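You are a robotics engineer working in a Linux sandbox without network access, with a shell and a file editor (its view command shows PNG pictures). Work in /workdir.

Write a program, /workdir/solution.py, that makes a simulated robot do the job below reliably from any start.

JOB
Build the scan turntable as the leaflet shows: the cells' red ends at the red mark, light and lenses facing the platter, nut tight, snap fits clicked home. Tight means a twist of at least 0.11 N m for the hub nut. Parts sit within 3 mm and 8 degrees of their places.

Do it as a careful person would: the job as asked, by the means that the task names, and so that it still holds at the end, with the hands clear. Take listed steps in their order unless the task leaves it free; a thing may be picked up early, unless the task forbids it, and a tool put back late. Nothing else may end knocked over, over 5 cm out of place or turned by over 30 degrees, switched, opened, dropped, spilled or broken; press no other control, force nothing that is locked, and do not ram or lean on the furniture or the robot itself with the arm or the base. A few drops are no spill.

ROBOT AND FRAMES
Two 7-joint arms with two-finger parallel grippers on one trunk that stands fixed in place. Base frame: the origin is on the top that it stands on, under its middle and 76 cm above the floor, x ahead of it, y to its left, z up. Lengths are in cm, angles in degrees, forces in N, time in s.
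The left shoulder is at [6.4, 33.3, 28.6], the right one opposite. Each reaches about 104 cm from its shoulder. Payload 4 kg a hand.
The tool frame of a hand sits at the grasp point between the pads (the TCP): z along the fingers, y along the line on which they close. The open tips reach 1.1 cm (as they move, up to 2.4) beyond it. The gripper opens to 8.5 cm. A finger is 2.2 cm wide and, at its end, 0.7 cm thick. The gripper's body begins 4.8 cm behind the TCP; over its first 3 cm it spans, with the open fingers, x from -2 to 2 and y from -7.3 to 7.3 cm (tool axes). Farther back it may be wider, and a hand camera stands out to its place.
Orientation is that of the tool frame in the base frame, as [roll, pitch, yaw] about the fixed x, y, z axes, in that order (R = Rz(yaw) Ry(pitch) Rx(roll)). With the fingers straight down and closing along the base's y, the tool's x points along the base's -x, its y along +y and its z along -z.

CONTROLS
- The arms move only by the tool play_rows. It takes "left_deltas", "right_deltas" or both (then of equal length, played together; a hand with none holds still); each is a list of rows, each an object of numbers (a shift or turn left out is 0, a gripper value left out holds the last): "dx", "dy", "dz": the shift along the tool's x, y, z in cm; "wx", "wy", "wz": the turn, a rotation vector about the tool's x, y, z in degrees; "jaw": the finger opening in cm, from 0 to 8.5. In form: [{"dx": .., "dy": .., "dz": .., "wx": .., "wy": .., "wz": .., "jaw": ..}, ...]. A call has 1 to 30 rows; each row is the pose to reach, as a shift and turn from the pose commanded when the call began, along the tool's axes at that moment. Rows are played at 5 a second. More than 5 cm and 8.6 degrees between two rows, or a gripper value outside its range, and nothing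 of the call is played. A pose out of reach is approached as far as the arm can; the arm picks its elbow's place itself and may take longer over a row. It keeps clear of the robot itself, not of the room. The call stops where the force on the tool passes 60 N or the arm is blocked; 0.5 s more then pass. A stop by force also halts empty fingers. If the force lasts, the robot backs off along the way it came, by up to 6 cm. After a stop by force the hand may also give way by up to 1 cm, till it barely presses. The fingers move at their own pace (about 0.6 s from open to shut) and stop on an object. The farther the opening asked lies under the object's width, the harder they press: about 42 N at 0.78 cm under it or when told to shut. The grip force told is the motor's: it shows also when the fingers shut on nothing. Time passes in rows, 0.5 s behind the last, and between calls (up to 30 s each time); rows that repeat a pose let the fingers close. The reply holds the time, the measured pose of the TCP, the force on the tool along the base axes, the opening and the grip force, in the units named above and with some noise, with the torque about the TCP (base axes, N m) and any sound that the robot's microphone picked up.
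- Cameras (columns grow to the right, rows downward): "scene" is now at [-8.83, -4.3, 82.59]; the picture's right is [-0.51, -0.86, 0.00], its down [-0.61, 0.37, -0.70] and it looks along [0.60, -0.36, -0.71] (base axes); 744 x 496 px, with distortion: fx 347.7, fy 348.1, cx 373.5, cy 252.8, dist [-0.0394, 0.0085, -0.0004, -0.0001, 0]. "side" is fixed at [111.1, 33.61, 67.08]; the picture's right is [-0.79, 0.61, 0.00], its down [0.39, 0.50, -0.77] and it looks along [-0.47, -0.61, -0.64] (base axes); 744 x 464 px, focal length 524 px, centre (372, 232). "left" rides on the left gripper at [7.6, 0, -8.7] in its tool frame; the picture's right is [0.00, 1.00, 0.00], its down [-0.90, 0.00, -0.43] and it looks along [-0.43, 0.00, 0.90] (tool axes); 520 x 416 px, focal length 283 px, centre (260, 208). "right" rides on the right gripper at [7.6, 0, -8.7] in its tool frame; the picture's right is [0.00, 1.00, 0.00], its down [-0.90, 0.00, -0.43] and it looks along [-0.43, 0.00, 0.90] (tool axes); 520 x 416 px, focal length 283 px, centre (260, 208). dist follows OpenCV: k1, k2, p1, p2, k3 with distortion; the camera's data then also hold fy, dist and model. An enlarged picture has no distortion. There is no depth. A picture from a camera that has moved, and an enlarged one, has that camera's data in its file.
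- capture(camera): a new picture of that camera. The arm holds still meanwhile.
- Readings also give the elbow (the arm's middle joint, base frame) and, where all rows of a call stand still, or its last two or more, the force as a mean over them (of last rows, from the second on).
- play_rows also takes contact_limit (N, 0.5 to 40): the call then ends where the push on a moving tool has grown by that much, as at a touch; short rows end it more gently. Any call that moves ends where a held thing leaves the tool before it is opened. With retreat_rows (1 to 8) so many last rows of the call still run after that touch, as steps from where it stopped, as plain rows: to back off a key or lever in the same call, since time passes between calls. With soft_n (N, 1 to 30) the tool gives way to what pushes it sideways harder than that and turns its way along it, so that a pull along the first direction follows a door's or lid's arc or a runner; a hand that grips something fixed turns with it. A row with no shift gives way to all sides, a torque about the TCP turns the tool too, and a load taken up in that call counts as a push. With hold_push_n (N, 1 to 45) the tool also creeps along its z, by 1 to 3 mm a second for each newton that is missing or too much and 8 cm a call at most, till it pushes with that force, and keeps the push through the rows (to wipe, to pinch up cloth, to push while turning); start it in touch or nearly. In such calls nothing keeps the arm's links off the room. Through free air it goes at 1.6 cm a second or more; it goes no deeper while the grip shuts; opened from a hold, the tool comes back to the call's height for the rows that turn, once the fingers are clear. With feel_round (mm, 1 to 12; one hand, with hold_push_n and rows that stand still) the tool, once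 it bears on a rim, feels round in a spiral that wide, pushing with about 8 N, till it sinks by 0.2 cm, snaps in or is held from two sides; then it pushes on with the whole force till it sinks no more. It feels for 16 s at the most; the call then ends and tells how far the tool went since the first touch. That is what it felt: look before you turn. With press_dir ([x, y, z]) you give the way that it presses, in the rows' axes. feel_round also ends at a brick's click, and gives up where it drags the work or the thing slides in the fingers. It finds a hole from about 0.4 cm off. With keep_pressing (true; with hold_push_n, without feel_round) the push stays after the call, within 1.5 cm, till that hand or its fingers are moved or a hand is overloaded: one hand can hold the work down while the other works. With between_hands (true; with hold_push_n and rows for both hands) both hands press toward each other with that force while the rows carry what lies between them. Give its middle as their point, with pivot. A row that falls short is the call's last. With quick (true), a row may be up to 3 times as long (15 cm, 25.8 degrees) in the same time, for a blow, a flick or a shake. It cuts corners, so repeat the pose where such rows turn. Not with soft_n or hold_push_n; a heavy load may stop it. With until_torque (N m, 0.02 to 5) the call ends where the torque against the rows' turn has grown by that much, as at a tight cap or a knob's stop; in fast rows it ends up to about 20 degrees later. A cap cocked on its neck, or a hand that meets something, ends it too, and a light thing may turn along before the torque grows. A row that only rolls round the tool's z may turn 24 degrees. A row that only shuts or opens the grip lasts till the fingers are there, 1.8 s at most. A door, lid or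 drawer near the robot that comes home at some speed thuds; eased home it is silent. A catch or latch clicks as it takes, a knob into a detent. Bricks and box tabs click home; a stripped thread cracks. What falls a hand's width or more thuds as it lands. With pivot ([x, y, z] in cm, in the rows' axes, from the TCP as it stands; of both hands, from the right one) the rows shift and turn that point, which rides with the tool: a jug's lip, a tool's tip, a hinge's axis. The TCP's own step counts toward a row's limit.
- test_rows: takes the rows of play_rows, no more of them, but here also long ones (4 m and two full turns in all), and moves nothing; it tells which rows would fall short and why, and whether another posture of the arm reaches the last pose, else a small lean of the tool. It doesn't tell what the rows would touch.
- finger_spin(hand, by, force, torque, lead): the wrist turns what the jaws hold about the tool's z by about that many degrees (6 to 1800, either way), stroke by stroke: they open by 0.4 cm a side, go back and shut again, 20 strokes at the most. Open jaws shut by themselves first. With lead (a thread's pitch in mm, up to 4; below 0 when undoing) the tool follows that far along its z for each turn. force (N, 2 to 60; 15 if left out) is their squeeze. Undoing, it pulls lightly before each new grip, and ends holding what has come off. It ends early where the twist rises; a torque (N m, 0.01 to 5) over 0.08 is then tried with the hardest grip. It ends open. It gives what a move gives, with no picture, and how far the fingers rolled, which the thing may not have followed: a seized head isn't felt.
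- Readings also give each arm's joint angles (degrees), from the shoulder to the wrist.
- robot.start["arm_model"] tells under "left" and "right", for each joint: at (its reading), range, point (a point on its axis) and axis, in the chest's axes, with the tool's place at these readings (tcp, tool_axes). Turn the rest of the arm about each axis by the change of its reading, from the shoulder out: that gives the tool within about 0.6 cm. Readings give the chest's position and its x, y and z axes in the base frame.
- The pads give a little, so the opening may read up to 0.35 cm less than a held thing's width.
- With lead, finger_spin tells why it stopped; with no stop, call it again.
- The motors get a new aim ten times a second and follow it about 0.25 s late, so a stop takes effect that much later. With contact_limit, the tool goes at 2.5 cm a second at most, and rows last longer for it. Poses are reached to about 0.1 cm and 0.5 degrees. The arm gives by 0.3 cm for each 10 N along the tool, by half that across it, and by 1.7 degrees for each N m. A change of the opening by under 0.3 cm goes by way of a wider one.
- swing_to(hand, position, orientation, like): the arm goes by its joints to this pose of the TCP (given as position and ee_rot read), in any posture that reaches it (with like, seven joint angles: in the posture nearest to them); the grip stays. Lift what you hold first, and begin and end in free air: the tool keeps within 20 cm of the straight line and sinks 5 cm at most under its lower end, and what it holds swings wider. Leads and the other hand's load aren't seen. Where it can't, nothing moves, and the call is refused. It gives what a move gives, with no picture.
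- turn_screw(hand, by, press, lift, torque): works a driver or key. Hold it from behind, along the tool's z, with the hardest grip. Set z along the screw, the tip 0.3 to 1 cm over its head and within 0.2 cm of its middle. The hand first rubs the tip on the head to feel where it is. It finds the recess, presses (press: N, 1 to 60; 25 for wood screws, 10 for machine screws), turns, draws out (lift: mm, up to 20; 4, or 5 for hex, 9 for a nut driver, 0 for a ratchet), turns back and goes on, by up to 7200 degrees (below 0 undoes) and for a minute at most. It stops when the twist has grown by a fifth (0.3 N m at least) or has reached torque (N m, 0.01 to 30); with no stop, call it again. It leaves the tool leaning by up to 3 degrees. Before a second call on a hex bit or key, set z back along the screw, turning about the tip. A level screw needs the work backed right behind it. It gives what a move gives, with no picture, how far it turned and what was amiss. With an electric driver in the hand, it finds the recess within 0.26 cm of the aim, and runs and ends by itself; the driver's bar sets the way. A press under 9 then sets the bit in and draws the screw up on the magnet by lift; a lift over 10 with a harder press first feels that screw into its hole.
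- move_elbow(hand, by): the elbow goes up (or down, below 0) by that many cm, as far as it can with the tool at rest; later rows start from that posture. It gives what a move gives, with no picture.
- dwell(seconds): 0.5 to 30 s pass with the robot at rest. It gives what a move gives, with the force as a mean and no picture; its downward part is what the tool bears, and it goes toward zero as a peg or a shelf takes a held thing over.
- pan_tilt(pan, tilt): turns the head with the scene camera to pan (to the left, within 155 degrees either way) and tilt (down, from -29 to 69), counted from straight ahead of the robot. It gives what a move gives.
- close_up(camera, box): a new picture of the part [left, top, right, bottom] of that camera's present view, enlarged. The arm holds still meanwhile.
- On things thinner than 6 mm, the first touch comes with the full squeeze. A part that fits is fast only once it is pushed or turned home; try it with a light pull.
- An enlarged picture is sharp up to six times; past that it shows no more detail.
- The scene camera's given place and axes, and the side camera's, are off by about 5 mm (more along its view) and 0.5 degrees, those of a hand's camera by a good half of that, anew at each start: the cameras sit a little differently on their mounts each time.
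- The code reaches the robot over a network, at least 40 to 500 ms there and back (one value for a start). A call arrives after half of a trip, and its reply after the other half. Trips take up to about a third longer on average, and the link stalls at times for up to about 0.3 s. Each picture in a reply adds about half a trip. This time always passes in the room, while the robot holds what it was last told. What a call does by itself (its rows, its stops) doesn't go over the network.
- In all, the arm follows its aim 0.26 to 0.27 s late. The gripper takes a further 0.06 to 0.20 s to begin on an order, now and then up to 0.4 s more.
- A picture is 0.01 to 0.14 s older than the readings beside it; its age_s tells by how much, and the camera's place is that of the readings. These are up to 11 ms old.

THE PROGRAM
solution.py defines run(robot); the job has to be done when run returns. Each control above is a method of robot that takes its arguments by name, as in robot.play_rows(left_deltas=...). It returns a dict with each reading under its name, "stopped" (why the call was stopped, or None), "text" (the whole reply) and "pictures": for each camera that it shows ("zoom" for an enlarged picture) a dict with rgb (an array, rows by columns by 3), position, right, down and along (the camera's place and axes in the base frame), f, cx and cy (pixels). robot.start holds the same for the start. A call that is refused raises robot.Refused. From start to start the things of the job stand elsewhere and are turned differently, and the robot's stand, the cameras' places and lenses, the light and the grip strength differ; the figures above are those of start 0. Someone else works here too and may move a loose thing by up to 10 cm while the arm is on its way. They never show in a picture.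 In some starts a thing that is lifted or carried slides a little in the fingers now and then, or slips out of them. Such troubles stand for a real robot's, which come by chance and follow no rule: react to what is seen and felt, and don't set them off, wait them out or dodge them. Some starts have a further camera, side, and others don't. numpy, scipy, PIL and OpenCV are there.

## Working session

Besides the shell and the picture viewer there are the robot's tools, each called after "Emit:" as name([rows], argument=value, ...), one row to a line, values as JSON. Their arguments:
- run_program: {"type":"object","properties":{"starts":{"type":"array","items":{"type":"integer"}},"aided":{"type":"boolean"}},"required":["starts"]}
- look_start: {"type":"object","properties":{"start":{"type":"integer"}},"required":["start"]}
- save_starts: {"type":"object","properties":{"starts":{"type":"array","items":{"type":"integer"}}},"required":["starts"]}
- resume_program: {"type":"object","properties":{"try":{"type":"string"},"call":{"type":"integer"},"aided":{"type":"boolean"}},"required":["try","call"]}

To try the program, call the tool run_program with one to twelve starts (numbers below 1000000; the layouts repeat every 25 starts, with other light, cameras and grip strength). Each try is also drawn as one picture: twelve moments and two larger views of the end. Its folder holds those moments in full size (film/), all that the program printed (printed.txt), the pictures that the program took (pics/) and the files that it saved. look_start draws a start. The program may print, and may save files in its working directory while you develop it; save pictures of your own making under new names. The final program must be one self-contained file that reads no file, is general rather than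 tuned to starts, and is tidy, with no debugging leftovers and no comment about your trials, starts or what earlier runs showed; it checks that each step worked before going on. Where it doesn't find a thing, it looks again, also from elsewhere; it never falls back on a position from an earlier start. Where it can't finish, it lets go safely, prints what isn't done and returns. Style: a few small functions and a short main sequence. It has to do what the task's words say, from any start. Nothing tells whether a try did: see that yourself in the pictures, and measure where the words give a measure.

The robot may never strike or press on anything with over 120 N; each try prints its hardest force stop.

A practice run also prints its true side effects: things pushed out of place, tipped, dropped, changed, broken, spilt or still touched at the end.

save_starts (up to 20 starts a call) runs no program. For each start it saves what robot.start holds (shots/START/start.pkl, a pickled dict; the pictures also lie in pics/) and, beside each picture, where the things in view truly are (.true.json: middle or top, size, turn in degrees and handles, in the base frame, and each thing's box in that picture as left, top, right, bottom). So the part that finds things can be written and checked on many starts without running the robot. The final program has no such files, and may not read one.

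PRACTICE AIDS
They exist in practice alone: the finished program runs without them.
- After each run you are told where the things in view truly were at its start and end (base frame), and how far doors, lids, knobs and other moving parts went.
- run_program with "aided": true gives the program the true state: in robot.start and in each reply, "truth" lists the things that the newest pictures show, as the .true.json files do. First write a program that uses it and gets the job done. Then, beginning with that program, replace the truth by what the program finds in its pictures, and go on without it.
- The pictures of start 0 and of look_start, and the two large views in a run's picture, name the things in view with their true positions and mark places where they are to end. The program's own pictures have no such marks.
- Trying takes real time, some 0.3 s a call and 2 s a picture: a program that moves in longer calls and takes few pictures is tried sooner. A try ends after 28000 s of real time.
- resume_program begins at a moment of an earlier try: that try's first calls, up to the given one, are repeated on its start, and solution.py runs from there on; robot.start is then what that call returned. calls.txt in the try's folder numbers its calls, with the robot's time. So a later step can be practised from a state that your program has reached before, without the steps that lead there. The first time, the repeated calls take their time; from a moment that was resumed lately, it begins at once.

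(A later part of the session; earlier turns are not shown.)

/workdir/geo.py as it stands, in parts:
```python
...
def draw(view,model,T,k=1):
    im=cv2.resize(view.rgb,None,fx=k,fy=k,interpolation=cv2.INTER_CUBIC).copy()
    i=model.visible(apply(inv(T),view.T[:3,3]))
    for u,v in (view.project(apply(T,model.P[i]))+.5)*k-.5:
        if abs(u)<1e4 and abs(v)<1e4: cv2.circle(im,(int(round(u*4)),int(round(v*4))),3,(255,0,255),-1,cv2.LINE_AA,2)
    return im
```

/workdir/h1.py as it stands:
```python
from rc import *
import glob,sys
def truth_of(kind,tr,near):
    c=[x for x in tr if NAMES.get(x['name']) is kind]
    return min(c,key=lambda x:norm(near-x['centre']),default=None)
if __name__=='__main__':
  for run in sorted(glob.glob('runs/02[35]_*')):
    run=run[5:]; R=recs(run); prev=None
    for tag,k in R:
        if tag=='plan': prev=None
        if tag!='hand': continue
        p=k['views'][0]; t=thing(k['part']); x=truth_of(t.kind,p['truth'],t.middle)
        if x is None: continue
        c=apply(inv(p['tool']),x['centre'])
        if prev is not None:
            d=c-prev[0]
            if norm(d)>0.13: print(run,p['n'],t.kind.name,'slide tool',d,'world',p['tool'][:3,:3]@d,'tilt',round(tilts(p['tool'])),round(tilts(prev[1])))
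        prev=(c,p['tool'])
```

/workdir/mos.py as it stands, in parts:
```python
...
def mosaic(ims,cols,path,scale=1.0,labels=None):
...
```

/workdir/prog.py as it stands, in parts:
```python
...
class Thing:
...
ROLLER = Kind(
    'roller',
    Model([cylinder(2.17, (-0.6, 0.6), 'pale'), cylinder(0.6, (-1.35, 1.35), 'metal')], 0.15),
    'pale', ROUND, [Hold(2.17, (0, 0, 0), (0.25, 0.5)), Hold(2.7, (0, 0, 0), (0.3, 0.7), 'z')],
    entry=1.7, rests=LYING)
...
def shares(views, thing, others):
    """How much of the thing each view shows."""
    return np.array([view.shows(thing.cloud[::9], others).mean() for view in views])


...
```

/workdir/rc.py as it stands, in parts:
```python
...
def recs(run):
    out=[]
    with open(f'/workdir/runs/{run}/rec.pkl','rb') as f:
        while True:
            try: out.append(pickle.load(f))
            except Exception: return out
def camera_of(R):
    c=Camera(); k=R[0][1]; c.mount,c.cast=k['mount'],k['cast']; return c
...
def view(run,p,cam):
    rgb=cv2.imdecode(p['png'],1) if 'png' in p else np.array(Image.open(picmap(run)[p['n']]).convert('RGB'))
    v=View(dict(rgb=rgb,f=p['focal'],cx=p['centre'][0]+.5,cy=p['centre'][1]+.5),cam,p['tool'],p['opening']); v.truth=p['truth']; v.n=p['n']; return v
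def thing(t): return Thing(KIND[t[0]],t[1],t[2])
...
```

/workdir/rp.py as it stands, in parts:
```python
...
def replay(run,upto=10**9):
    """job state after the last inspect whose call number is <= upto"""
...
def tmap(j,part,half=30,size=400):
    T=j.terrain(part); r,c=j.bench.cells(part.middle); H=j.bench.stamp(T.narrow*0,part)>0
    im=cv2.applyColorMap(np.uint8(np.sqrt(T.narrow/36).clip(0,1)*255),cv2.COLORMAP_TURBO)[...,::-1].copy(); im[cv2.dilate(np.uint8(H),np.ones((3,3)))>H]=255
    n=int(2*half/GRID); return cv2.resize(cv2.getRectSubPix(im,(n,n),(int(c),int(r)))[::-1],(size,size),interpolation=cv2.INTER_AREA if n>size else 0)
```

View /workdir/tmp.png

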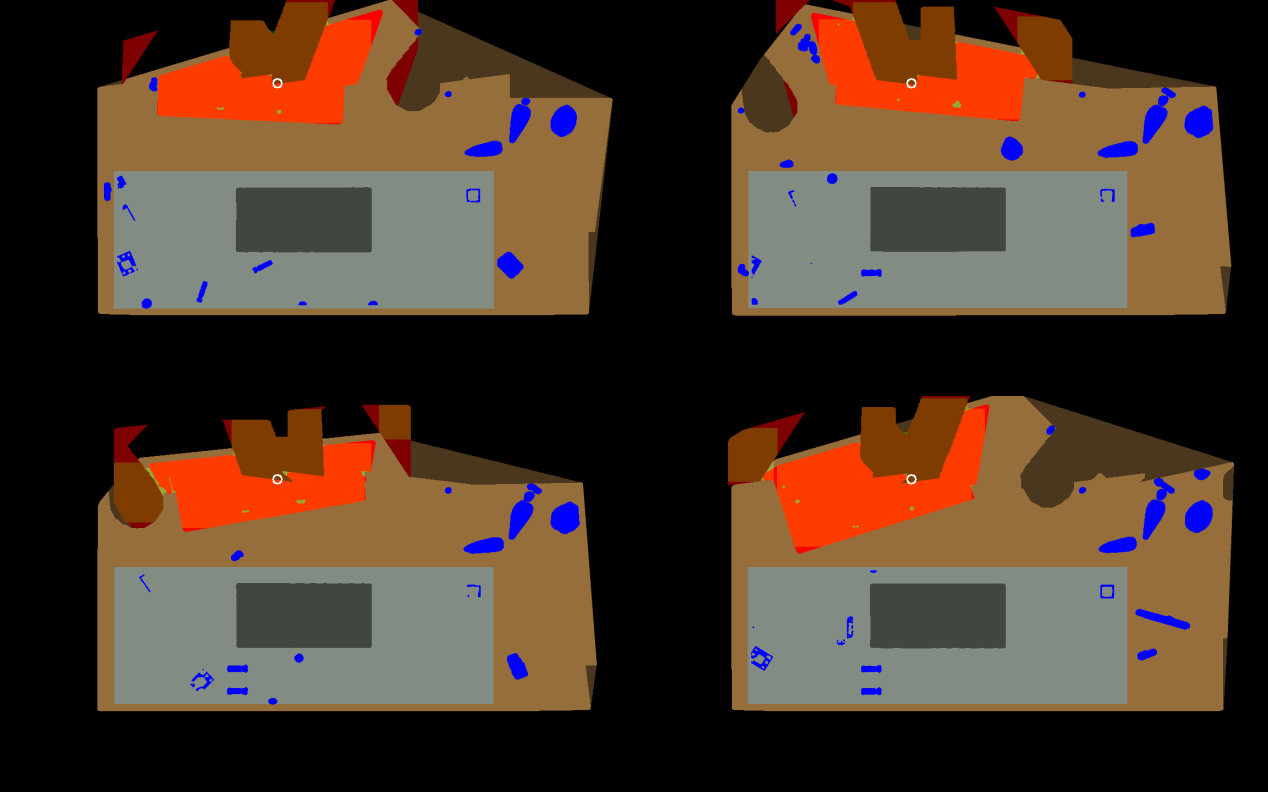

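Emit:
run_program(starts=[99,111,108,97,110,92,75,76,95,119], aided=true)

```text
start 99: the program ran to its end; ended at 1582 s after 614 calls; force stops 0; side effects: none; picture: runs/035_start99/film.png
truly, at the start (base frame, cm): control card middle [28.4, -62.1, 2.6], turned 105.0 degrees; support roller middle [58.0, -39.6, 2.1], turned 45.0 degrees; support roller middle [62.2, -35.4, 2.1], turned 45.0 degrees; support roller middle [66.5, -31.1, 2.1], turned 45.0 degrees; thrust bush middle [83.2, -21.9, 1.1], turned 75.0 degrees; dotted platter middle [68.9, -4.6, 2.0], turned 45.0 degrees; gear motor middle [37.9, -51.9, 2.4], turned -44.0 degrees; drive wheel middle [27.8, -34.7, 1.8], turned 27.0 degrees; battery cell middle [49.4, -51.3, 1.6], turned -103.0 degrees; battery cell middle [49.2, -43.5, 1.9], turned 45.0 degrees; battery cover middle [22.8, -43.4, 2.2], turned -114.0 degrees; speed knob middle [34.9, -67.2, 1.8], turned 12.0 degrees; hub nut middle [73.8, -18.8, 1.9], turned 80.0 degrees; prop stage middle [51.8, -1.2, 1.7], turned -41.0 degrees; camera mast middle [53.2, 7.8, 6.7], turned 1.0 degrees; fill light middle [88.7, -1.9, 1.9], turned -178.0 degrees
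truly, at the end (base frame, cm): control card middle [45.9, -34.9, 4.2], turned -135.0 degrees; support roller middle [54.7, -26.9, 3.3], turned -75.0 degrees; support roller middle [48.8, -21.0, 3.3], turned -15.0 degrees; support roller middle [56.9, -18.9, 3.3], turned 46.0 degrees; thrust bush middle [53.5, -22.3, 3.9], turned 156.0 degrees; dotted platter middle [53.5, -22.3, 5.5], turned 31.0 degrees; gear motor middle [47.9, -27.8, 3.6], turned 44.0 degrees; drive wheel middle [47.9, -27.8, 4.9], turned 39.0 degrees; battery cell middle [42.8, -31.8, 3.1], turned 45.0 degrees; battery cell middle [40.5, -29.5, 3.1], turned 45.0 degrees; battery cover middle [43.3, -32.3, 5.0], turned 45.0 degrees; speed knob middle [45.9, -34.9, 5.6], turned 67.0 degrees; hub nut middle [53.4, -22.3, 7.7], turned 83.0 degrees; prop stage middle [53.5, -22.3, 7.6], turned 13.0 degrees; camera mast middle [59.2, -16.5, 8.8], turned 45.0 degrees; fill light middle [58.3, -17.4, 11.3], turned 47.0 degrees
The turntable is built.

start 111: the program ran to its end; ended at 1567 s after 686 calls; force stops 0; side effects: none; picture: runs/035_start111/film.png
truly, at the start (base frame, cm): control card middle [45.4, -51.3, 2.6], turned 90.0 degrees; support roller middle [58.0, -39.6, 2.1], turned 45.0 degrees; support roller middle [62.2, -35.4, 2.1], turned 45.0 degrees; support roller middle [66.5, -31.1, 2.1], turned 45.0 degrees; thrust bush middle [52.4, 4.2, 0.5], turned -119.0 degrees; dotted platter middle [69.4, -8.2, 2.0], turned 39.0 degrees; gear motor middle [32.2, -25.6, 2.1], turned 86.0 degrees; drive wheel middle [60.2, -43.4, 1.8], turned 125.0 degrees; battery cell middle [52.7, -47.1, 1.9], turned 45.0 degrees; battery cell middle [49.2, -43.5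, 1.9], turned 45.0 degrees; battery cover middle [22.9, -45.0, 2.2], turned 80.0 degrees; speed knob middle [57.3, -32.0, 1.8], turned -150.0 degrees; hub nut middle [68.7, -22.2, 1.9], turned 57.0 degrees; prop stage middle [82.3, -19.0, 2.6], turned -22.0 degrees; camera mast middle [50.7, -3.7, 6.7], turned -102.0 degrees; fill light middle [84.1, 2.4, 1.9], turned -21.0 degrees
truly, at the end (base frame, cm): control card middle [45.8, -34.9, 4.2], turned -135.0 degrees; support roller middle [56.8, -18.9, 3.3], turned 47.0 degrees; support roller middle [54.6, -27.0, 3.3], turned 106.0 degrees; support roller middle [48.7, -21.1, 3.3], turned 165.0 degrees; thrust bush middle [53.3, -22.3, 3.9], turned -142.0 degrees; dotted platter middle [53.4, -22.3, 5.5], turned 44.0 degrees; gear motor middle [47.9, -27.8, 3.6], turned 45.0 degrees; drive wheel middle [47.9, -27.8, 4.9], turned 140.0 degrees; battery cell middle [42.7, -31.7, 3.1], turned 45.0 degrees; battery cell middle [40.5, -29.5, 3.1], turned 45.0 degrees; battery cover middle [43.3, -32.3, 5.0], turned 45.0 degrees; speed knob middle [45.8, -34.9, 5.6], turned -124.0 degrees; hub nut middle [53.4, -22.3, 7.7], turned 62.0 degrees; prop stage middle [53.4, -22.3, 7.6], turned -23.0 degrees; camera mast middle [59.2, -16.5, 8.8], turned 44.0 degrees; fill light middle [58.3, -17.4, 11.3], turned 45.0 degrees
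platter: it slipped out of the fingers
The turntable is built.

start 108: the program ran to its end; ended at 777 s after 406 calls; force stops 0; side effects: none; picture: runs/035_start108/film.png
truly, at the start (base frame, cm): control card middle [81.0, 15.4, 2.6], turned -77.0 degrees; support roller middle [60.8, 43.9, 2.1], turned 135.0 degrees; support roller middle [56.6, 48.1, 2.1], turned 135.0 degrees; support roller middle [52.3, 52.3, 2.1], turned 135.0 degrees; thrust bush middle [59.8, 51.9, 1.2], turned 54.0 degrees; dotted platter middle [25.8, 54.8, 2.0], turned 135.0 degrees; gear motor middle [76.7, 9.3, 2.4], turned -137.0 degrees; drive wheel middle [81.3, 31.0, 1.4], turned -112.0 degrees; battery cell middle [68.3, 38.6, 1.9], turned 135.0 degrees; battery cell middle [64.7, 35.0, 1.9], turned 135.0 degrees; battery cover middle [60.2, 23.3, 2.2], turned -45.0 degrees; speed knob middle [48.4, 19.2, 1.8], turned 93.0 degrees; hub nut middle [42.3, 57.6, 1.9], turned -175.0 degrees; prop stage middle [35.1, 62.4, 2.6], turned 161.0 degrees; camera mast middle [8.9, 73.2, 1.0], turned 29.0 degrees; fill light middle [18.2, 76.8, 1.0], turned -114.0 degrees
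truly, at the end (base frame, cm): control card middle [56.1, 31.7, 4.2], turned -45.0 degrees; support roller middle [40.1, 42.6, 3.3], turned -45.0 degrees; support roller middle [56.6, 48.1, 2.1], turned 135.0 degrees; support roller middle [52.3, 52.3, 2.1], turned 135.0 degrees; thrust bush middle [43.5, 39.3, 3.9], turned 28.0 degrees; dotted platter middle [25.8, 54.8, 2.0], turned 135.0 degrees; gear motor middle [49.0, 33.7, 3.6], turned -45.0 degrees; drive wheel middle [49.0, 33.7, 4.9], turned 160.0 degrees; battery cell middle [50.7, 26.4, 3.1], turned 135.0 degrees; battery cell middle [53.0, 28.6, 3.1], turned 135.0 degrees; battery cover middle [53.5, 29.2, 5.0], turned 135.0 degrees; speed knob middle [56.1, 31.7, 5.6], turned 78.0 degrees; hub nut middle [42.3, 57.6, 1.9], turned -175.0 degrees; prop stage middle [35.1, 62.4, 2.6], turned 161.0 degrees; camera mast middle [8.9, 73.2, 1.0], turned 29.0 degrees; fill light middle [18.2, 76.8, 1.0], turned -114.0 degrees
roller: there is no way to see the place
roller: there is no way to see the place
roller: there is no way to see the place
roller: there is no way to see the place
roller: there is no way to see the place
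roller: there is no way to see the place
roller: there is no way to see the place
roller: there is no way to see the place
roller: there is no way to see the place
roller: there is no way to see the place
roller: there is no way to see the place
roller: there is no way to see the place
roller: there is no way to see the place
roller: there is no way to see the place
Stopped, as the roller could not be fitted.
Not fitted: roller, roller, platter, nut, stage, mast, light, camera head

start 97: the program ran to its end; ended at 967 s after 499 calls; force stops 0; side effects: none; picture: runs/035_start97/film.png
truly, at the start (base frame, cm): control card middle [81.2, 15.7, 2.6], turned -112.0 degrees; support roller middle [60.8, 43.9, 2.1], turned 135.0 degrees; support roller middle [56.6, 48.1, 2.1], turned 135.0 degrees; support roller middle [52.3, 52.3, 2.1], turned 135.0 degrees; thrust bush middle [48.4, 62.1, 1.4], turned 146.0 degrees; dotted platter middle [28.1, 55.5, 2.0], turned -24.0 degrees; gear motor middle [53.6, 14.3, 2.4], turned -164.0 degrees; drive wheel middle [84.3, 25.3, 1.8], turned 81.0 degrees; battery cell middle [73.4, 32.4, 1.6], turned 26.0 degrees; battery cell middle [59.8, 37.9, 1.6], turned -18.0 degrees; battery cover middle [72.2, 6.0, 2.2], turned -16.0 degrees; speed knob middle [59.6, 50.7, 1.8], turned 143.0 degrees; hub nut middle [44.8, 58.1, 1.9], turned 151.0 degrees; prop stage middle [35.7, 69.6, 2.6], turned -98.0 degrees; camera mast middle [11.2, 44.2, 6.7], turned 5.0 degrees; fill light middle [22.7, 67.8, 1.9], turned 135.0 degrees
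truly, at the end (base frame, cm): control card middle [56.1, 31.7, 4.2], turned -45.0 degrees; support roller middle [40.1, 42.6, 3.4], turned -45.0 degrees; support roller middle [56.6, 48.1, 2.1], turned 135.0 degrees; support roller middle [52.3, 52.3, 2.1], turned 135.0 degrees; thrust bush middle [43.5, 39.3, 3.9], turned 122.0 degrees; dotted platter middle [28.1, 55.5, 2.0], turned -24.0 degrees; gear motor middle [49.0, 33.7, 3.6], turned 135.0 degrees; drive wheel middle [49.0, 33.7, 4.9], turned -128.0 degrees; battery cell middle [53.0, 28.6, 3.1], turned 135.0 degrees; battery cell middle [50.7, 26.3, 3.1], turned 135.0 degrees; battery cover middle [53.5, 29.2, 5.0], turned 135.0 degrees; speed knob middle [56.1, 31.7, 5.6], turned 120.0 degrees; hub nut middle [44.8, 58.1, 1.9], turned 151.0 degrees; prop stage middle [35.7, 69.6, 2.6], turned -98.0 degrees; camera mast middle [11.2, 44.2, 6.7], turned 5.0 degrees; fill light middle [22.7, 67.8, 1.9], turned 135.0 degrees
drive wheel: it is no longer where it was
roller: there is no way to see the place
roller: there is no way to see the place
roller: there is no way to see the place
roller: there is no way to see the place
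roller: there is no way to see the place
roller: there is no way to see the place
roller: there is no way to see the place
roller: there is no way to see the place
roller: there is no way to see the place
roller: there is no way to see the place
roller: there is no way to see the place
roller: there is no way to see the place
roller: there is no way to see the place
roller: there is no way to see the place
Stopped, as the roller could not be fitted.
Not fitted: roller, roller, platter, nut, stage, mast, light, camera head

start 110: the program ran to its end; ended at 1410 s after 625 calls; force stops 0; side effects: none; picture: runs/035_start110/film.png
truly, at the start (base frame, cm): control card middle [31.6, -60.7, 2.6], turned 135.0 degrees; support roller middle [58.0, -39.6, 2.1], turned 45.0 degrees; support roller middle [62.2, -35.4, 2.1], turned 45.0 degrees; support roller middle [66.5, -31.1, 2.1], turned 45.0 degrees; thrust bush middle [47.0, -6.0, 0.5], turned -140.0 degrees; dotted platter middle [70.1, -4.5, 2.0], turned 152.0 degrees; gear motor middle [32.9, -34.1, 2.4], turned 8.0 degrees; drive wheel middle [32.4, -49.1, 1.8], turned 40.0 degrees; battery cell middle [61.0, -42.4, 1.6], turned 62.0 degrees; battery cell middle [49.2, -43.5, 1.9], turned 45.0 degrees; battery cover middle [21.9, -41.9, 2.2], turned -174.0 degrees; speed knob middle [23.9, -61.0, 1.1], turned 129.0 degrees; hub nut middle [74.0, -23.5, 1.9], turned 19.0 degrees; prop stage middle [81.2, -12.7, 2.6], turned -91.0 degrees; camera mast middle [78.4, 4.9, 7.6], turned -126.0 degrees; fill light middle [85.0, 9.9, 1.0], turned 164.0 degrees
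truly, at the end (base frame, cm): control card middle [45.9, -34.9, 4.2], turned -135.0 degrees; support roller middle [54.6, -26.9, 3.3], turned -75.0 degrees; support roller middle [48.8, -21.1, 3.3], turned 165.0 degrees; support roller middle [56.8, -18.9, 3.3], turned 45.0 degrees; thrust bush middle [53.4, -22.2, 3.9], turned -112.0 degrees; dotted platter middle [53.3, -22.3, 5.5], turned 165.0 degrees; gear motor middle [47.9, -27.7, 3.6], turned 45.0 degrees; drive wheel middle [47.9, -27.7, 4.9], turned 79.0 degrees; battery cell middle [40.5, -29.5, 3.1], turned 45.0 degrees; battery cell middle [42.8, -31.7, 3.1], turned 45.0 degrees; battery cover middle [43.3, -32.3, 5.0], turned 45.0 degrees; speed knob middle [45.9, -34.9, 5.6], turned 105.0 degrees; hub nut middle [53.4, -22.3, 7.7], turned 31.0 degrees; prop stage middle [53.3, -22.3, 7.6], turned -93.0 degrees; camera mast middle [59.2, -16.5, 8.8], turned 45.0 degrees; fill light middle [58.3, -17.4, 11.3], turned 46.0 degrees
The turntable is built.

start 92: the program ran to its end; ended at 1625 s after 715 calls; force stops 0; side effects: none; picture: runs/035_start92/film.png
truly, at the start (base frame, cm): control card middle [32.4, -33.9, 2.6], turned 161.0 degrees; support roller middle [58.0, -39.6, 2.1], turned 45.0 degrees; support roller middle [62.2, -35.4, 2.1], turned 45.0 degrees; support roller middle [66.5, -31.1, 2.1], turned 45.0 degrees; thrust bush middle [39.9, -21.1, 1.4], turned 166.0 degrees; dotted platter middle [68.9, -4.6, 2.0], turned 45.0 degrees; gear motor middle [38.0, -38.5, 2.4], turned -108.0 degrees; drive wheel middle [61.8, -41.7, 1.8], turned 54.0 degrees; battery cell middle [52.7, -47.1, 1.9], turned 45.0 degrees; battery cell middle [49.2,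 -43.5, 1.9], turned 45.0 degrees; battery cover middle [24.9, -45.8, 2.2], turned 140.0 degrees; speed knob middle [50.0, -53.1, 1.8], turned -48.0 degrees; hub nut middle [68.9, -24.3, 1.9], turned -43.0 degrees; prop stage middle [82.1, -14.7, 2.6], turned -111.0 degrees; camera mast middle [84.6, 14.4, 1.0], turned -35.0 degrees; fill light middle [83.7, -6.7, 1.9], turned -109.0 degrees
truly, at the end (base frame, cm): control card middle [45.8, -34.8, 4.2], turned -135.0 degrees; support roller middle [48.7, -21.0, 3.3], turned 164.0 degrees; support roller middle [56.7, -18.9, 3.3], turned 45.0 degrees; support roller middle [54.6, -26.9, 3.3], turned 105.0 degrees; thrust bush middle [53.4, -22.2, 3.9], turned -167.0 degrees; dotted platter middle [53.4, -22.2, 5.5], turned 27.0 degrees; gear motor middle [47.9, -27.7, 3.6], turned -135.0 degrees; drive wheel middle [47.9, -27.7, 4.9], turned 69.0 degrees; battery cell middle [40.5, -29.5, 3.1], turned 45.0 degrees; battery cell middle [42.8, -31.7, 3.1], turned 45.0 degrees; battery cover middle [43.3, -32.3, 5.0], turned 45.0 degrees; speed knob middle [45.8, -34.8, 5.6], turned -25.0 degrees; hub nut middle [53.4, -22.3, 7.7], turned -32.0 degrees; prop stage middle [53.4, -22.2, 7.6], turned -115.0 degrees; camera mast middle [59.2, -16.5, 8.8], turned 45.0 degrees; fill light middle [58.3, -17.4, 11.3], turned 45.0 degrees
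The turntable is built.

start 75: the program ran to its end; ended at 1517 s after 709 calls; force stops 0; side effects: none; picture: runs/035_start75/film.png
truly, at the start (base frame, cm): control card middle [34.2, -35.4, 2.6], turned -93.0 degrees; support roller middle [58.0, -39.6, 2.1], turned 45.0 degrees; support roller middle [62.2, -35.4, 2.1], turned 45.0 degrees; support roller middle [66.5, -31.1, 2.1], turned 45.0 degrees; thrust bush middle [47.0, -10.3, 0.5], turned 147.0 degrees; dotted platter middle [63.9, -2.8, 2.0], turned -136.0 degrees; gear motor middle [40.4, -51.7, 2.4], turned 103.0 degrees; drive wheel middle [38.0, -63.2, 1.8], turned 34.0 degrees; battery cell middle [52.2, -45.0, 1.6], turned 45.0 degrees; battery cell middle [49.2, -43.5, 1.9], turned 45.0 degrees; battery cover middle [25.8, -54.5, 2.2], turned 56.0 degrees; speed knob middle [30.0, -25.2, 0.9], turned 80.0 degrees; hub nut middle [76.8, -26.4, 1.9], turned 152.0 degrees; prop stage middle [79.3, -10.5, 2.6], turned -36.0 degrees; camera mast middle [90.4, 3.6, 6.7], turned -110.0 degrees; fill light middle [80.9, 2.5, 1.9], turned -39.0 degrees
truly, at the end (base frame, cm): control card middle [45.9, -34.9, 4.2], turned 45.0 degrees; support roller middle [54.7, -26.9, 3.3], turned 106.0 degrees; support roller middle [48.7, -21.0, 3.3], turned 165.0 degrees; support roller middle [56.7, -18.9, 3.3], turned -135.0 degrees; thrust bush middle [53.5, -22.2, 3.9], turned -159.0 degrees; dotted platter middle [53.5, -22.2, 5.5], turned -148.0 degrees; gear motor middle [47.9, -27.7, 3.6], turned -135.0 degrees; drive wheel middle [47.9, -27.7, 4.9], turned 86.0 degrees; battery cell middle [42.8, -31.7, 3.1], turned 45.0 degrees; battery cell middle [40.5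, -29.4, 3.1], turned 45.0 degrees; battery cover middle [43.3, -32.3, 5.0], turned 45.0 degrees; speed knob middle [45.9, -34.9, 5.6], turned 75.0 degrees; hub nut middle [53.4, -22.2, 7.7], turned 162.0 degrees; prop stage middle [53.5, -22.2, 7.6], turned -44.0 degrees; camera mast middle [59.2, -16.5, 8.8], turned 45.0 degrees; fill light middle [58.3, -17.4, 11.3], turned 44.0 degrees
bush: it slipped out of the fingers
The turntable is built.

start 76: the program ran to its end; ended at 1153 s after 501 calls; force stops 0; side effects: none; picture: runs/035_start76/film.png
truly, at the start (base frame, cm): control card middle [37.9, -60.4, 2.6], turned 121.0 degrees; support roller middle [58.0, -39.6, 2.1], turned 45.0 degrees; support roller middle [62.2, -35.4, 2.1], turned 45.0 degrees; support roller middle [66.5, -31.1, 2.1], turned 45.0 degrees; thrust bush middle [61.4, -29.6, 1.4], turned 144.0 degrees; dotted platter middle [68.3, -4.0, 2.0], turned 21.0 degrees; gear motor middle [39.0, -50.8, 2.4], turned -91.0 degrees; drive wheel middle [21.1, -51.4, 1.8], turned 24.0 degrees; battery cell middle [47.9, -52.1, 1.6], turned -85.0 degrees; battery cell middle [49.2, -43.5, 1.9], turned 45.0 degrees; battery cover middle [33.4, -24.8, 1.9], turned 138.0 degrees; speed knob middle [30.0, -35.6, 1.8], turned 69.0 degrees; hub nut middle [73.5, -19.6, 1.9], turned -64.0 degrees; prop stage middle [81.7, -19.9, 2.6], turned 155.0 degrees; camera mast middle [73.1, 9.6, 7.6], turned 76.0 degrees; fill light middle [83.3, -6.0, 1.9], turned -38.0 degrees
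truly, at the end (base frame, cm): control card middle [46.0, -34.9, 4.2], turned -135.0 degrees; support roller middle [58.0, -39.6, 2.1], turned 45.0 degrees; support roller middle [62.2, -35.4, 2.1], turned 45.0 degrees; support roller middle [66.5, -31.1, 2.1], turned 45.0 degrees; thrust bush middle [61.4, -29.6, 1.4], turned 144.0 degrees; dotted platter middle [68.3, -4.0, 2.0], turned 21.0 degrees; gear motor middle [39.0, -50.8, 2.4], turned -91.0 degrees; drive wheel middle [21.1, -51.4, 1.8], turned 24.0 degrees; battery cell middle [42.8, -31.8, 3.1], turned 45.0 degrees; battery cell middle [40.5, -29.5, 3.1], turned 45.0 degrees; battery cover middle [34.1, -23.0, 1.8], turned 134.0 degrees; speed knob middle [30.0, -35.6, 1.8], turned 69.0 degrees; hub nut middle [73.5, -19.6, 1.9], turned -64.0 degrees; prop stage middle [81.7, -19.9, 2.6], turned 155.0 degrees; camera mast middle [73.1, 9.6, 7.6], turned 76.0 degrees; fill light middle [83.3, -6.0, 1.9], turned -38.0 degrees
cover: the fingers did not get hold of it
cover: there is no way to take hold of it
cover: there is no way to take hold of it
cover: there is no way to take hold of it
cover: there is no way to take hold of it
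cover: there is no way to take hold of it
cover: there is no way to take hold of it
cover: there is no way to take hold of it
cover: there is no way to take hold of it
cover: there is no way to take hold of it
cover: there is no way to take hold of it
cover: there is no way to take hold of it
cover: there is no way to take hold of it
cover: there is no way to take hold of it
Stopped, as the cover could not be fitted.
Not fitted: cover, knob, motor, drive wheel, bush, roller, roller, roller, platter, nut, stage, mast, light, camera head

start 95: the program ran to its end; ended at 1677 s after 727 calls; force stops 0; side effects: none; picture: runs/035_start95/film.png
truly, at the start (base frame, cm): control card middle [42.6, -47.2, 2.6], turned -161.0 degrees; support roller middle [58.0, -39.6, 2.1], turned 45.0 degrees; support roller middle [62.2, -35.4, 2.1], turned 45.0 degrees; support roller middle [66.5, -31.1, 2.1], turned 45.0 degrees; thrust bush middle [49.7, -11.5, 1.4], turned -49.0 degrees; dotted platter middle [68.7, -3.1, 2.0], turned 60.0 degrees; gear motor middle [25.5, -61.6, 2.1], turned -19.0 degrees; drive wheel middle [26.5, -37.7, 1.8], turned 165.0 degrees; battery cell middle [52.7, -47.1, 1.9], turned 45.0 degrees; battery cell middle [50.9, -39.7, 1.6], turned -1.0 degrees; battery cover middle [26.8, -47.6, 2.2], turned 128.0 degrees; speed knob middle [21.9, -42.9, 1.8], turned 110.0 degrees; hub nut middle [67.9, -23.4, 1.9], turned 46.0 degrees; prop stage middle [78.5, -12.7, 2.6], turned -96.0 degrees; camera mast middle [48.3, -3.7, 6.7], turned -35.0 degrees; fill light middle [82.0, -1.5, 1.9], turned 45.0 degrees
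truly, at the end (base frame, cm): control card middle [45.9, -34.9, 4.2], turned -135.0 degrees; support roller middle [48.8, -21.1, 3.3], turned 165.0 degrees; support roller middle [56.9, -18.9, 3.3], turned 45.0 degrees; support roller middle [54.6, -27.0, 3.3], turned -75.0 degrees; thrust bush middle [53.4, -22.3, 3.9], turned 17.0 degrees; dotted platter middle [53.5, -22.3, 5.5], turned 51.0 degrees; gear motor middle [47.9, -27.8, 3.6], turned 45.0 degrees; drive wheel middle [47.9, -27.8, 4.9], turned -176.0 degrees; battery cell middle [40.5, -29.5, 3.1], turned 45.0 degrees; battery cell middle [42.8, -31.8, 3.1], turned 45.0 degrees; battery cover middle [43.4, -32.3, 5.0], turned 45.0 degrees; speed knob middle [45.9, -34.9, 5.6], turned 134.0 degrees; hub nut middle [53.4, -22.3, 7.7], turned -4.0 degrees; prop stage middle [53.5, -22.3, 7.6], turned -100.0 degrees; camera mast middle [59.2, -16.5, 8.8], turned 45.0 degrees; fill light middle [58.3, -17.4, 11.3], turned 44.0 degrees
camera head: the fingers did not get hold of it
camera head: the fingers did not get hold of it
The turntable is built.

start 119: the program ran to its end; ended at 1490 s after 690 calls; force stops 0; side effects: none; picture: runs/035_start119/film.png
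truly, at the start (base frame, cm): control card middle [22.3, -48.5, 2.6], turned 65.0 degrees; support roller middle [58.0, -39.6, 2.1], turned 45.0 degrees; support roller middle [62.2, -35.4, 2.1], turned 45.0 degrees; support roller middle [66.5, -31.1, 2.1], turned 45.0 degrees; thrust bush middle [74.6, -28.8, 1.4], turned -58.0 degrees; dotted platter middle [68.0, -2.8, 2.0], turned -108.0 degrees; gear motor middle [29.8, -58.6, 2.4], turned -1.0 degrees; drive wheel middle [24.0, -37.1, 1.8], turned 92.0 degrees; battery cell middle [55.1, -41.4, 1.6], turned 135.0 degrees; battery cell middle [49.2, -43.5, 1.9], turned 45.0 degrees; battery cover middle [29.7, -45.3, 2.2], turned 45.0 degrees; speed knob middle [31.0, -36.2, 1.8], turned -41.0 degrees; hub nut middle [78.0, -23.1, 1.9], turned 13.0 degrees; prop stage middle [91.9, -11.0, 2.6], turned -11.0 degrees; camera mast middle [71.9, -18.2, 7.6], turned 2.0 degrees; fill light middle [91.2, 2.7, 1.0], turned 127.0 degrees
truly, at the end (base frame, cm): control card middle [45.9, -34.9, 4.2], turned 45.0 degrees; support roller middle [54.6, -26.9, 3.3], turned -75.0 degrees; support roller middle [56.8, -18.9, 3.3], turned 45.0 degrees; support roller middle [48.8, -21.0, 3.3], turned -17.0 degrees; thrust bush middle [53.3, -22.2, 3.9], turned -50.0 degrees; dotted platter middle [53.4, -22.2, 5.5], turned -122.0 degrees; gear motor middle [47.9, -27.8, 3.6], turned 45.0 degrees; drive wheel middle [47.9, -27.8, 4.9], turned 113.0 degrees; battery cell middle [42.8, -31.7, 3.1], turned 45.0 degrees; battery cell middle [40.5, -29.5, 3.1], turned 45.0 degrees; battery cover middle [43.3, -32.3, 5.0], turned 45.0 degrees; speed knob middle [45.9, -34.9, 5.6], turned -35.0 degrees; hub nut middle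 [53.4, -22.3, 7.7], turned 133.0 degrees; prop stage middle [53.4, -22.2, 7.6], turned 23.0 degrees; camera mast middle [59.2, -16.5, 8.8], turned 45.0 degrees; fill light middle [58.3, -17.4, 11.3], turned 45.0 degrees
The turntable is built.
```

```bash
cd /workdir; for s in 108 97; do echo "--- $s"; sed -n 1,2p runs/035_start$s/log.txt | cut -c1-420; sed -n '/== roller/,$p' runs/035_start$s/log.txt | grep -vE "play_rows|base moved|sink" | cut -c1-260 | head -20; done; echo "--- 76"; sed -n 1,2p runs/035_start76/log.txt | cut -c1-420; sed -n '/== cover/,$p' runs/035_start76/log.txt | cut -c1-200 | head -30
```

```text
--- 108
[60 126s] base [43.47 39.26  2.1 ] [ -0.01   0.   135.  ] 0.58 mount [-0.09 -0.3  -0.65] [-0.2   0.11  0.05] cast [ 0.   -0.03] left cpu 100
[60 126s] loose card(-43,-10)0.62 cell(-18,-12)0.61 cell(-18,-17)0.59 cover(-23,-1)0.71 knob(-18,11)0.58 motor(-45,-2)0.64 wheel(-33,-21)0.61 bush(-3,-20)0.54 roller(-9,-15)0.67 roller(47,30)0.65 roller(-3,-16)0.63 platter(23,2)0.70 nut(14,-12)0.58 stage(22,-10)0.86 mast(48,0)0.48 light(44,-9)0.61 head(34,-17)0.60
[309 610s] == roller
[315 623s]   inspect roller at [ -8.95 -15.45  -0.12] upset 0.0 score 0.62 err [-0.02 -0.04 -0.12] moved 0.08
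[315 623s]   grip w 2.17 open 3.5 cost 0 tilt 0->0 goal [4.81 0.   1.2 ] tool [-1.91  0.    0.  ]
[323 636s]   in hand: seen-held [-0.07 -0.03 -0.06] [-0.01  0.11 -0.21] score 0.58  [-0.06  0.02 -0.22]
[323 636s]   picked opening 2.16 q [  -4.   50.   12.   81.  -12.   50. -115.]
[328 646s]   in hand: seen-held [-0.07 -0.03 -0.12] [-0.02  0.1  -0.22] score 0.64  [ 0.05  0.04 -0.2 ]
[330 651s]   inserted [-0.12  0.08  0.05] 0 F [ 0.5  1.2 -1.4]
[338 662s]   inspect roller at [4.74 0.06 1.12] upset 0.0 score 0.61 err [-0.01 -0.   -0.08] moved 0.15
[338 662s] DONE roller [-0.07  0.06 -0.08] 0.9deg cpu 143 real 1336
[338 662s] == roller
[338 662s]   SETBACK in inspect there is no way to see the place
[342 673s]   SETBACK in inspect there is no way to see the place
[342 673s]   SETBACK in inspect there is no way to see the place
[346 679s]   SETBACK in inspect there is no way to see the place
[346 679s]   SETBACK in inspect there is no way to see the place
[350 685s]   SETBACK in inspect there is no way to see the place
[350 685s]   SETBACK in inspect there is no way to see the place
[354 691s]   SETBACK in inspect there is no way to see the place
[354 691s]   SETBACK in inspect there is no way to see the place
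[358 697s]   SETBACK in inspect there is no way to see the place
--- 97
[63 135s] base [43.49 39.25  2.1 ] [ -0.01  -0.   134.95] 0.59 mount [-0.34  0.47  0.2 ] [ 0.14 -0.18 -0.03] cast [-0.01 -0.04] left cpu 92
[63 135s] loose card(-43,-10)0.58 cell(-26,-16)0.71 cell(-12,-11)0.61 cover(-44,3)0.72 knob(-3,-20)0.59 motor(-25,10)0.67 wheel(-39,-19)0.63 bush(13,-20)0.79 roller(-9,-15)0.71 roller(47,30)0.67 roller(-3,-16)0.61 platter(22,-1)0.73 nut(12,-14)0.62 stage(27,-16)0.66 mast(26,19)0.52 light(35,-5)0.68 head(43,-10)0.55
[365 742s] == roller
[372 758s]   inspect roller at [ -8.97 -15.53  -0.12] upset 0.0 score 0.59 err [-0.05 -0.08 -0.12] moved 0.07
[372 758s]   grip w 2.17 open 3.5 cost 0 tilt 0->0 goal [4.81 0.   1.2 ] tool [-1.91  0.    0.  ]
[380 774s]   in hand: seen-held [-0.    0.04 -0.  ] [-0.01 -0.05  0.25] score 0.34  [-0.03  0.04 -0.22]
[380 774s]   picked opening 2.13 q [  -1.   51.   19.   82.  -19.   51. -111.]
[385 784s]   in hand: seen-held [-0.    0.04  0.95] [-0.01 -0.05  0.25] score 0.40  [-0.04 -0.05 -0.27]
[387 790s]   inserted [-0.03  0.15 -0.13] 0 F [0.4 0.7 0.4]
[395 802s]   inspect roller at [4.81 0.04 1.28] upset 0.0 score 0.59 err [-0.07 -0.03 -0.02] moved 0.25
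[395 802s] DONE roller [-0.    0.04  0.08] 1.7deg cpu 141 real 1500
[395 802s] == roller
[395 802s]   SETBACK in inspect there is no way to see the place
[401 818s]   SETBACK in inspect there is no way to see the place
[401 818s]   SETBACK in inspect there is no way to see the place
[407 826s]   SETBACK in inspect there is no way to see the place
[407 826s]   SETBACK in inspect there is no way to see the place
[413 835s]   SETBACK in inspect there is no way to see the place
[413 835s]   SETBACK in inspect there is no way to see the place
[419 844s]   SETBACK in inspect there is no way to see the place
[419 844s]   SETBACK in inspect there is no way to see the place
[425 852s]   SETBACK in inspect there is no way to see the place
--- 76
[58 130s] base [ 53.39 -22.27   2.1 ] [-0.    0.01 45.04] 0.62 mount [-0.15 -0.35  0.3 ] [-0.01  0.15 -0.07] cast [-0.02 -0.02] right cpu 60
[58 130s] loose card(-38,-16)0.57 cell(-25,-17)0.69 cell(-18,-12)0.67 cover(-16,12)0.78 knob(-26,7)0.73 motor(-30,-10)0.69 wheel(-43,2)0.62 bush(0,-11)0.76 roller(3,-15)0.58 roller(-3,-16)0.57 roller(-9,-15)0.54 platter(23,2)0.75 nut(16,-12)0.64 stage(22,-18)0.82 mast(36,9)0.68 light(33,-10)0.78 head(45,-15)0.60
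[140 314s] == cover
[148 329s]   inspect cover at [-15.98  12.33  -0.22] upset 13.0 score 0.68 err [ 0.02 -0.   -0.02] moved 0.19
[148 329s]   grip w 1.24 open 2.5 cost 22 tilt 60->60 goal [49.96  2.16 -2.09] tool [0.   2.57 3.18]
[161 354s]   release empty: opening 2.57 z 4.71
[163 357s]   SETBACK in grasp the fingers did not get hold of it
[176 378s]   base moved [-0.01  0.03] [0.11] 0.69
[182 392s]   inspect cover at [-14.12  13.15  -0.36] upset 10.8 score 0.67 err [ 0.03  0.07 -0.05] moved 2.02
[182 392s]   reviewed; fitted 2
[182 392s] == control card
[188 406s]   base moved [ 0.   -0.01] [-0.02] 0.64
[188 406s]   inspect control card at [-14.17  -3.66   2.06] upset 0.0 score 0.64 err [-0.02  0.05 -0.04] moved 0.04
[188 406s] DONE control card [ 0.08 -0.05  0.02] 0.4deg cpu 81 real 819
[188 406s] == cover
[194 420s]   inspect cover at [-14.17  13.12  -0.33] upset 11.1 score 0.63 err [ 0.02  0.02 -0.02] moved 0.06
[194 420s]   SETBACK in move there is no way to take hold of it
[198 431s]   base moved [-0.   -0.04] [-0.] 0.68
[206 444s]   inspect cover at [-14.19  13.2   -0.34] upset 11.1 score 0.69 err [-0.03  0.03 -0.04] moved 0.05
[206 444s]   reviewed; fitted 2
[206 444s] == control card
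[212 459s]   base moved [-0.01  0.07] [0.07] 0.59
[212 459s]   inspect control card at [-14.19  -3.67   2.05] upset 0.0 score 0.63 err [-0.04  0.03 -0.05] moved 0.06
[212 459s] DONE control card [ 0.06 -0.06  0.01] 0.1deg cpu 89 real 899
[212 459s] == cover
[220 473s]   inspect cover at [-14.14  13.07  -0.34] upset 11.1 score 0.67 err [ 0.05 -0.   -0.04] moved 0.08
[220 473s]   SETBACK in move there is no way to take hold of it
[224 486s]   base moved [ 0.   -0.03] [-0.05] 0.71
[230 498s]   inspect cover at [-14.18  13.15  -0.32] upset 11.1 score 0.68 err [-0.01  0.02 -0.02] moved 0.06
[230 498s]   reviewed; fitted 2
[230 498s] == control card
[236 513s]   base moved [-0.   -0.02] [-0.15] 0.59
```

```bash
cd /workdir && for s in 99 111 110 92 75 95 119; do echo "--- $s"; grep -E "SETBACK|leant|REFUSED|pop|thud|NOT SEEN|END" runs/035_start$s/log.txt | cut -c1-200; done
```

```text
--- 99
[603 1554s] END 17
--- 111
[213 459s]       play_rows heard: pop
[410 837s]   SETBACK in move it slipped out of the fingers
[677 1544s] END 17
--- 110
[617 1388s] END 17
--- 92
[702 1598s] END 17
--- 75
[309 614s]   SETBACK in move it slipped out of the fingers
[696 1492s] END 17
--- 95
[605 1419s]   SETBACK in grasp the fingers did not get hold of it
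[637 1485s]   SETBACK in grasp the fingers did not get hold of it
[717 1652s] END 17
--- 119
[680 1467s] END 17
```

```bash
cd /workdir && sed -n '/== knob/,/== motor/p' runs/035_start111/log.txt | grep -vE "base moved" | cut -c1-170; sed -n '/== camera head/,$p' runs/035_start95/log.txt | grep -vE "base moved|sink" | cut -c1-170; sed -n '/== cover/,/DONE cover/p' runs/032_start51/log.txt | grep -E "inspect|grip" | cut -c1-170
cat > t34.py <<'EOF'
from rp import *
ims=[]
run='035_start108'; R=recs(run); cam=camera_of(R); k=R[0][1]; A=[view(run,p,cam) for p in k['views']]
t=[thing(o) for o in k['loose'] if o[0]=='roller'][1]; sh=shares(A,t,[]); print(sh); ims.append(draw(A[sh.argmax()],[t]))
run='035_start97'; R=recs(run); cam=camera_of(R)
for tag,k in R:
    if tag=='hand' and k['part'][0]=='roller':
        v=view(run,k['views'][0],cam); ims.append(draw(v,[Thing(ROLLER,v.tool@k['seen'][1])]))
j,p=replay('035_start76',148); ims+=[draw(j.views[2],[p]),tmap(j,p,size=416)]
j,p=replay('035_start76',194); ims+=[draw(j.views[2],[p])]
mosaic([cv2.resize(i,(520,416)) if i.shape[1]>520 else i for i in ims],3,'tmp.png',scale=.85)
EOF
python t34.py
```

```text
[158 352s] == knob
[164 366s]   inspect knob at [-4.09 -9.54 -0.28] upset 0.0 score 0.71 err [-0.09  0.06  0.02] moved 0.12
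[164 366s]   grip w 2.2 open 3.5 cost 0 tilt 0->0 goal [-14.33  -3.54   2.64] tool [0.   0.   2.76]
[170 376s]   in hand: seen-held [-0.06  0.02 -0.03] [ 0.04  0.27 -0.02] score 0.76  [-0.09 -0.01  0.02]
[170 376s]   picked opening 2.19 q [ -0.  46.  -2.  92.   2.  42. -28.]
[172 380s]   in hand: seen-held [-0.06  0.02 -0.03] [ 0.04  0.3  -0.02] score 0.70  [-0.08  0.03  0.01]
[174 384s]   sink over -0.02 aside [-0.01 -0.01] F [0.6 0.2 1. ]
[174 384s]   inserted [-0.   -0.02  0.38] 0 F [0.6 0.2 1. ]
[182 395s]   inspect knob at [-14.33  -3.6    3.71] upset 0.0 score 0.74 err [-0.05 -0.02  0.11] moved 0.22
[186 406s]       play_rows heard: snap
[187 407s]   pressed knob 1
[193 416s]   inspect knob at [-14.3   -3.6    3.64] upset 0.0 score 0.72 err [-0.06  0.01  0.14] moved 0.08
[193 416s] DONE knob [ 0.03 -0.06  0.09] 0.0deg cpu 99 real 972
[193 416s] == motor
[585 1370s] == camera head
[592 1387s]   inspect camera head at [42.49 -4.94  0.08] upset 10.8 score 0.80 moved 0.05
[592 1387s]   grip w 5.38 open 6.7 cost 10 tilt 55->60 goal [-26.66  -3.89  -1.19] tool [1.   0.   3.09]
[603 1416s]   release empty: opening 6.01 z 3.66
[605 1419s]   SETBACK in grasp the fingers did not get hold of it
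[618 1447s]   inspect camera head at [42.39 -5.11  0.09] upset 10.8 score 0.74 moved 0.17
[618 1447s]   reviewed; fitted 16
[626 1460s]   inspect camera head at [42.39 -5.11  0.09] upset 11.5 score 0.80 moved 0.04
[626 1460s]   grip w 3.8 open 5.1 cost 3 tilt 51->60 goal [-26.48  -9.52  -1.19] tool [-0.71  2.74  3.78]
[635 1482s]   release empty: opening 4.27 z 4.64
[637 1485s]   SETBACK in grasp the fingers did not get hold of it
[650 1514s]   inspect camera head at [42.45 -4.97  0.08] upset 10.9 score 0.80 moved 0.14
[650 1514s]   reviewed; fitted 16
[656 1524s]   inspect camera head at [42.45 -4.99  0.09] upset 10.9 score 0.80 moved 0.03
[656 1524s]   grip w 3.8 open 5.1 cost 15 tilt 51->60 goal [-25.83  -3.36  -1.19] tool [-0.71  1.59  3.34]
[665 1547s]   in hand: seen-held [0.02 0.04 0.04] [-0.34  0.56  0.36] score 0.32 
[665 1547s]   picked opening 3.83 q [ 11.  83.  -5.  26. -49.  48.  73.]
[675 1568s]   in hand: seen-held [0.01 0.04 0.04] [-0.33  0.59  0.32] score 0.19 
[679 1578s]       play_rows right hand out of reach, approached as far as the arm can: row 6 (row 6: joint 6, 7 at its end (1 is at the sh
[691 1598s]   inspect camera head at [-25.68  -4.27   0.55] upset 0.0 score 0.71 moved 0.36
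[691 1598s]   grip w 3.8 open 5.1 cost 3 tilt 0->0 goal [ 9.48  0.01 12.54] tool [-0.71  0.    4.55]
[699 1614s]   in hand: seen-held [-0.02  0.03 -0.07] [-0.25 -0.1   0.14] score 0.66 
[699 1614s]   picked opening 3.83 q [-33.  32. -20. 125.  24.  26.  24.]
[702 1624s]   in hand: seen-held [-0.02  0.03 -0.07] [-0.26 -0.16  0.14] score 0.64 
[708 1634s]       play_rows heard: snap
[708 1634s]   inserted [-0.02  0.02 -0.04] 1 F [0.94 0.43 7.59]
[716 1648s]   inspect camera head at [ 8.74  0.01 14.28] upset 0.0 score 0.73 moved 0.07
[716 1648s] DONE camera head [-0.03  0.    0.  ] 0.4deg cpu 190 real 2566
[717 1652s] END 17
[151 329s]   inspect cover at [-15.97  12.27  -0.21] upset 13.1 score 0.68 err [ 0.05 -0.01 -0.  ] moved 0.12
[151 329s]   grip w 1.24 open 2.5 cost 10 tilt 24->20 goal [-34.05  -0.1   -1.2 ] tool [-0.    0.28  3.67]
[169 367s]   inspect cover at [-34.1    0.01   0.02] upset 0.0 score 0.77 err [ 0.06  0.01 -0.07] moved 0.20
[169 367s]   grip w 1.24 open 2.5 cost 0 tilt 0->0 goal [-14.24  -0.     1.6 ] tool [0.   1.   3.47]
[188 407s]   inspect cover at [-14.25   0.03   2.85] upset 0.0 score 0.77 err [ 0.03  0.   -0.05] moved 0.03
[0.   0.   0.   0.   0.   0.   0.   0.77 0.   0.   0.   0.   0.   0.   0.   0.   0.   0.   0.  ]
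```

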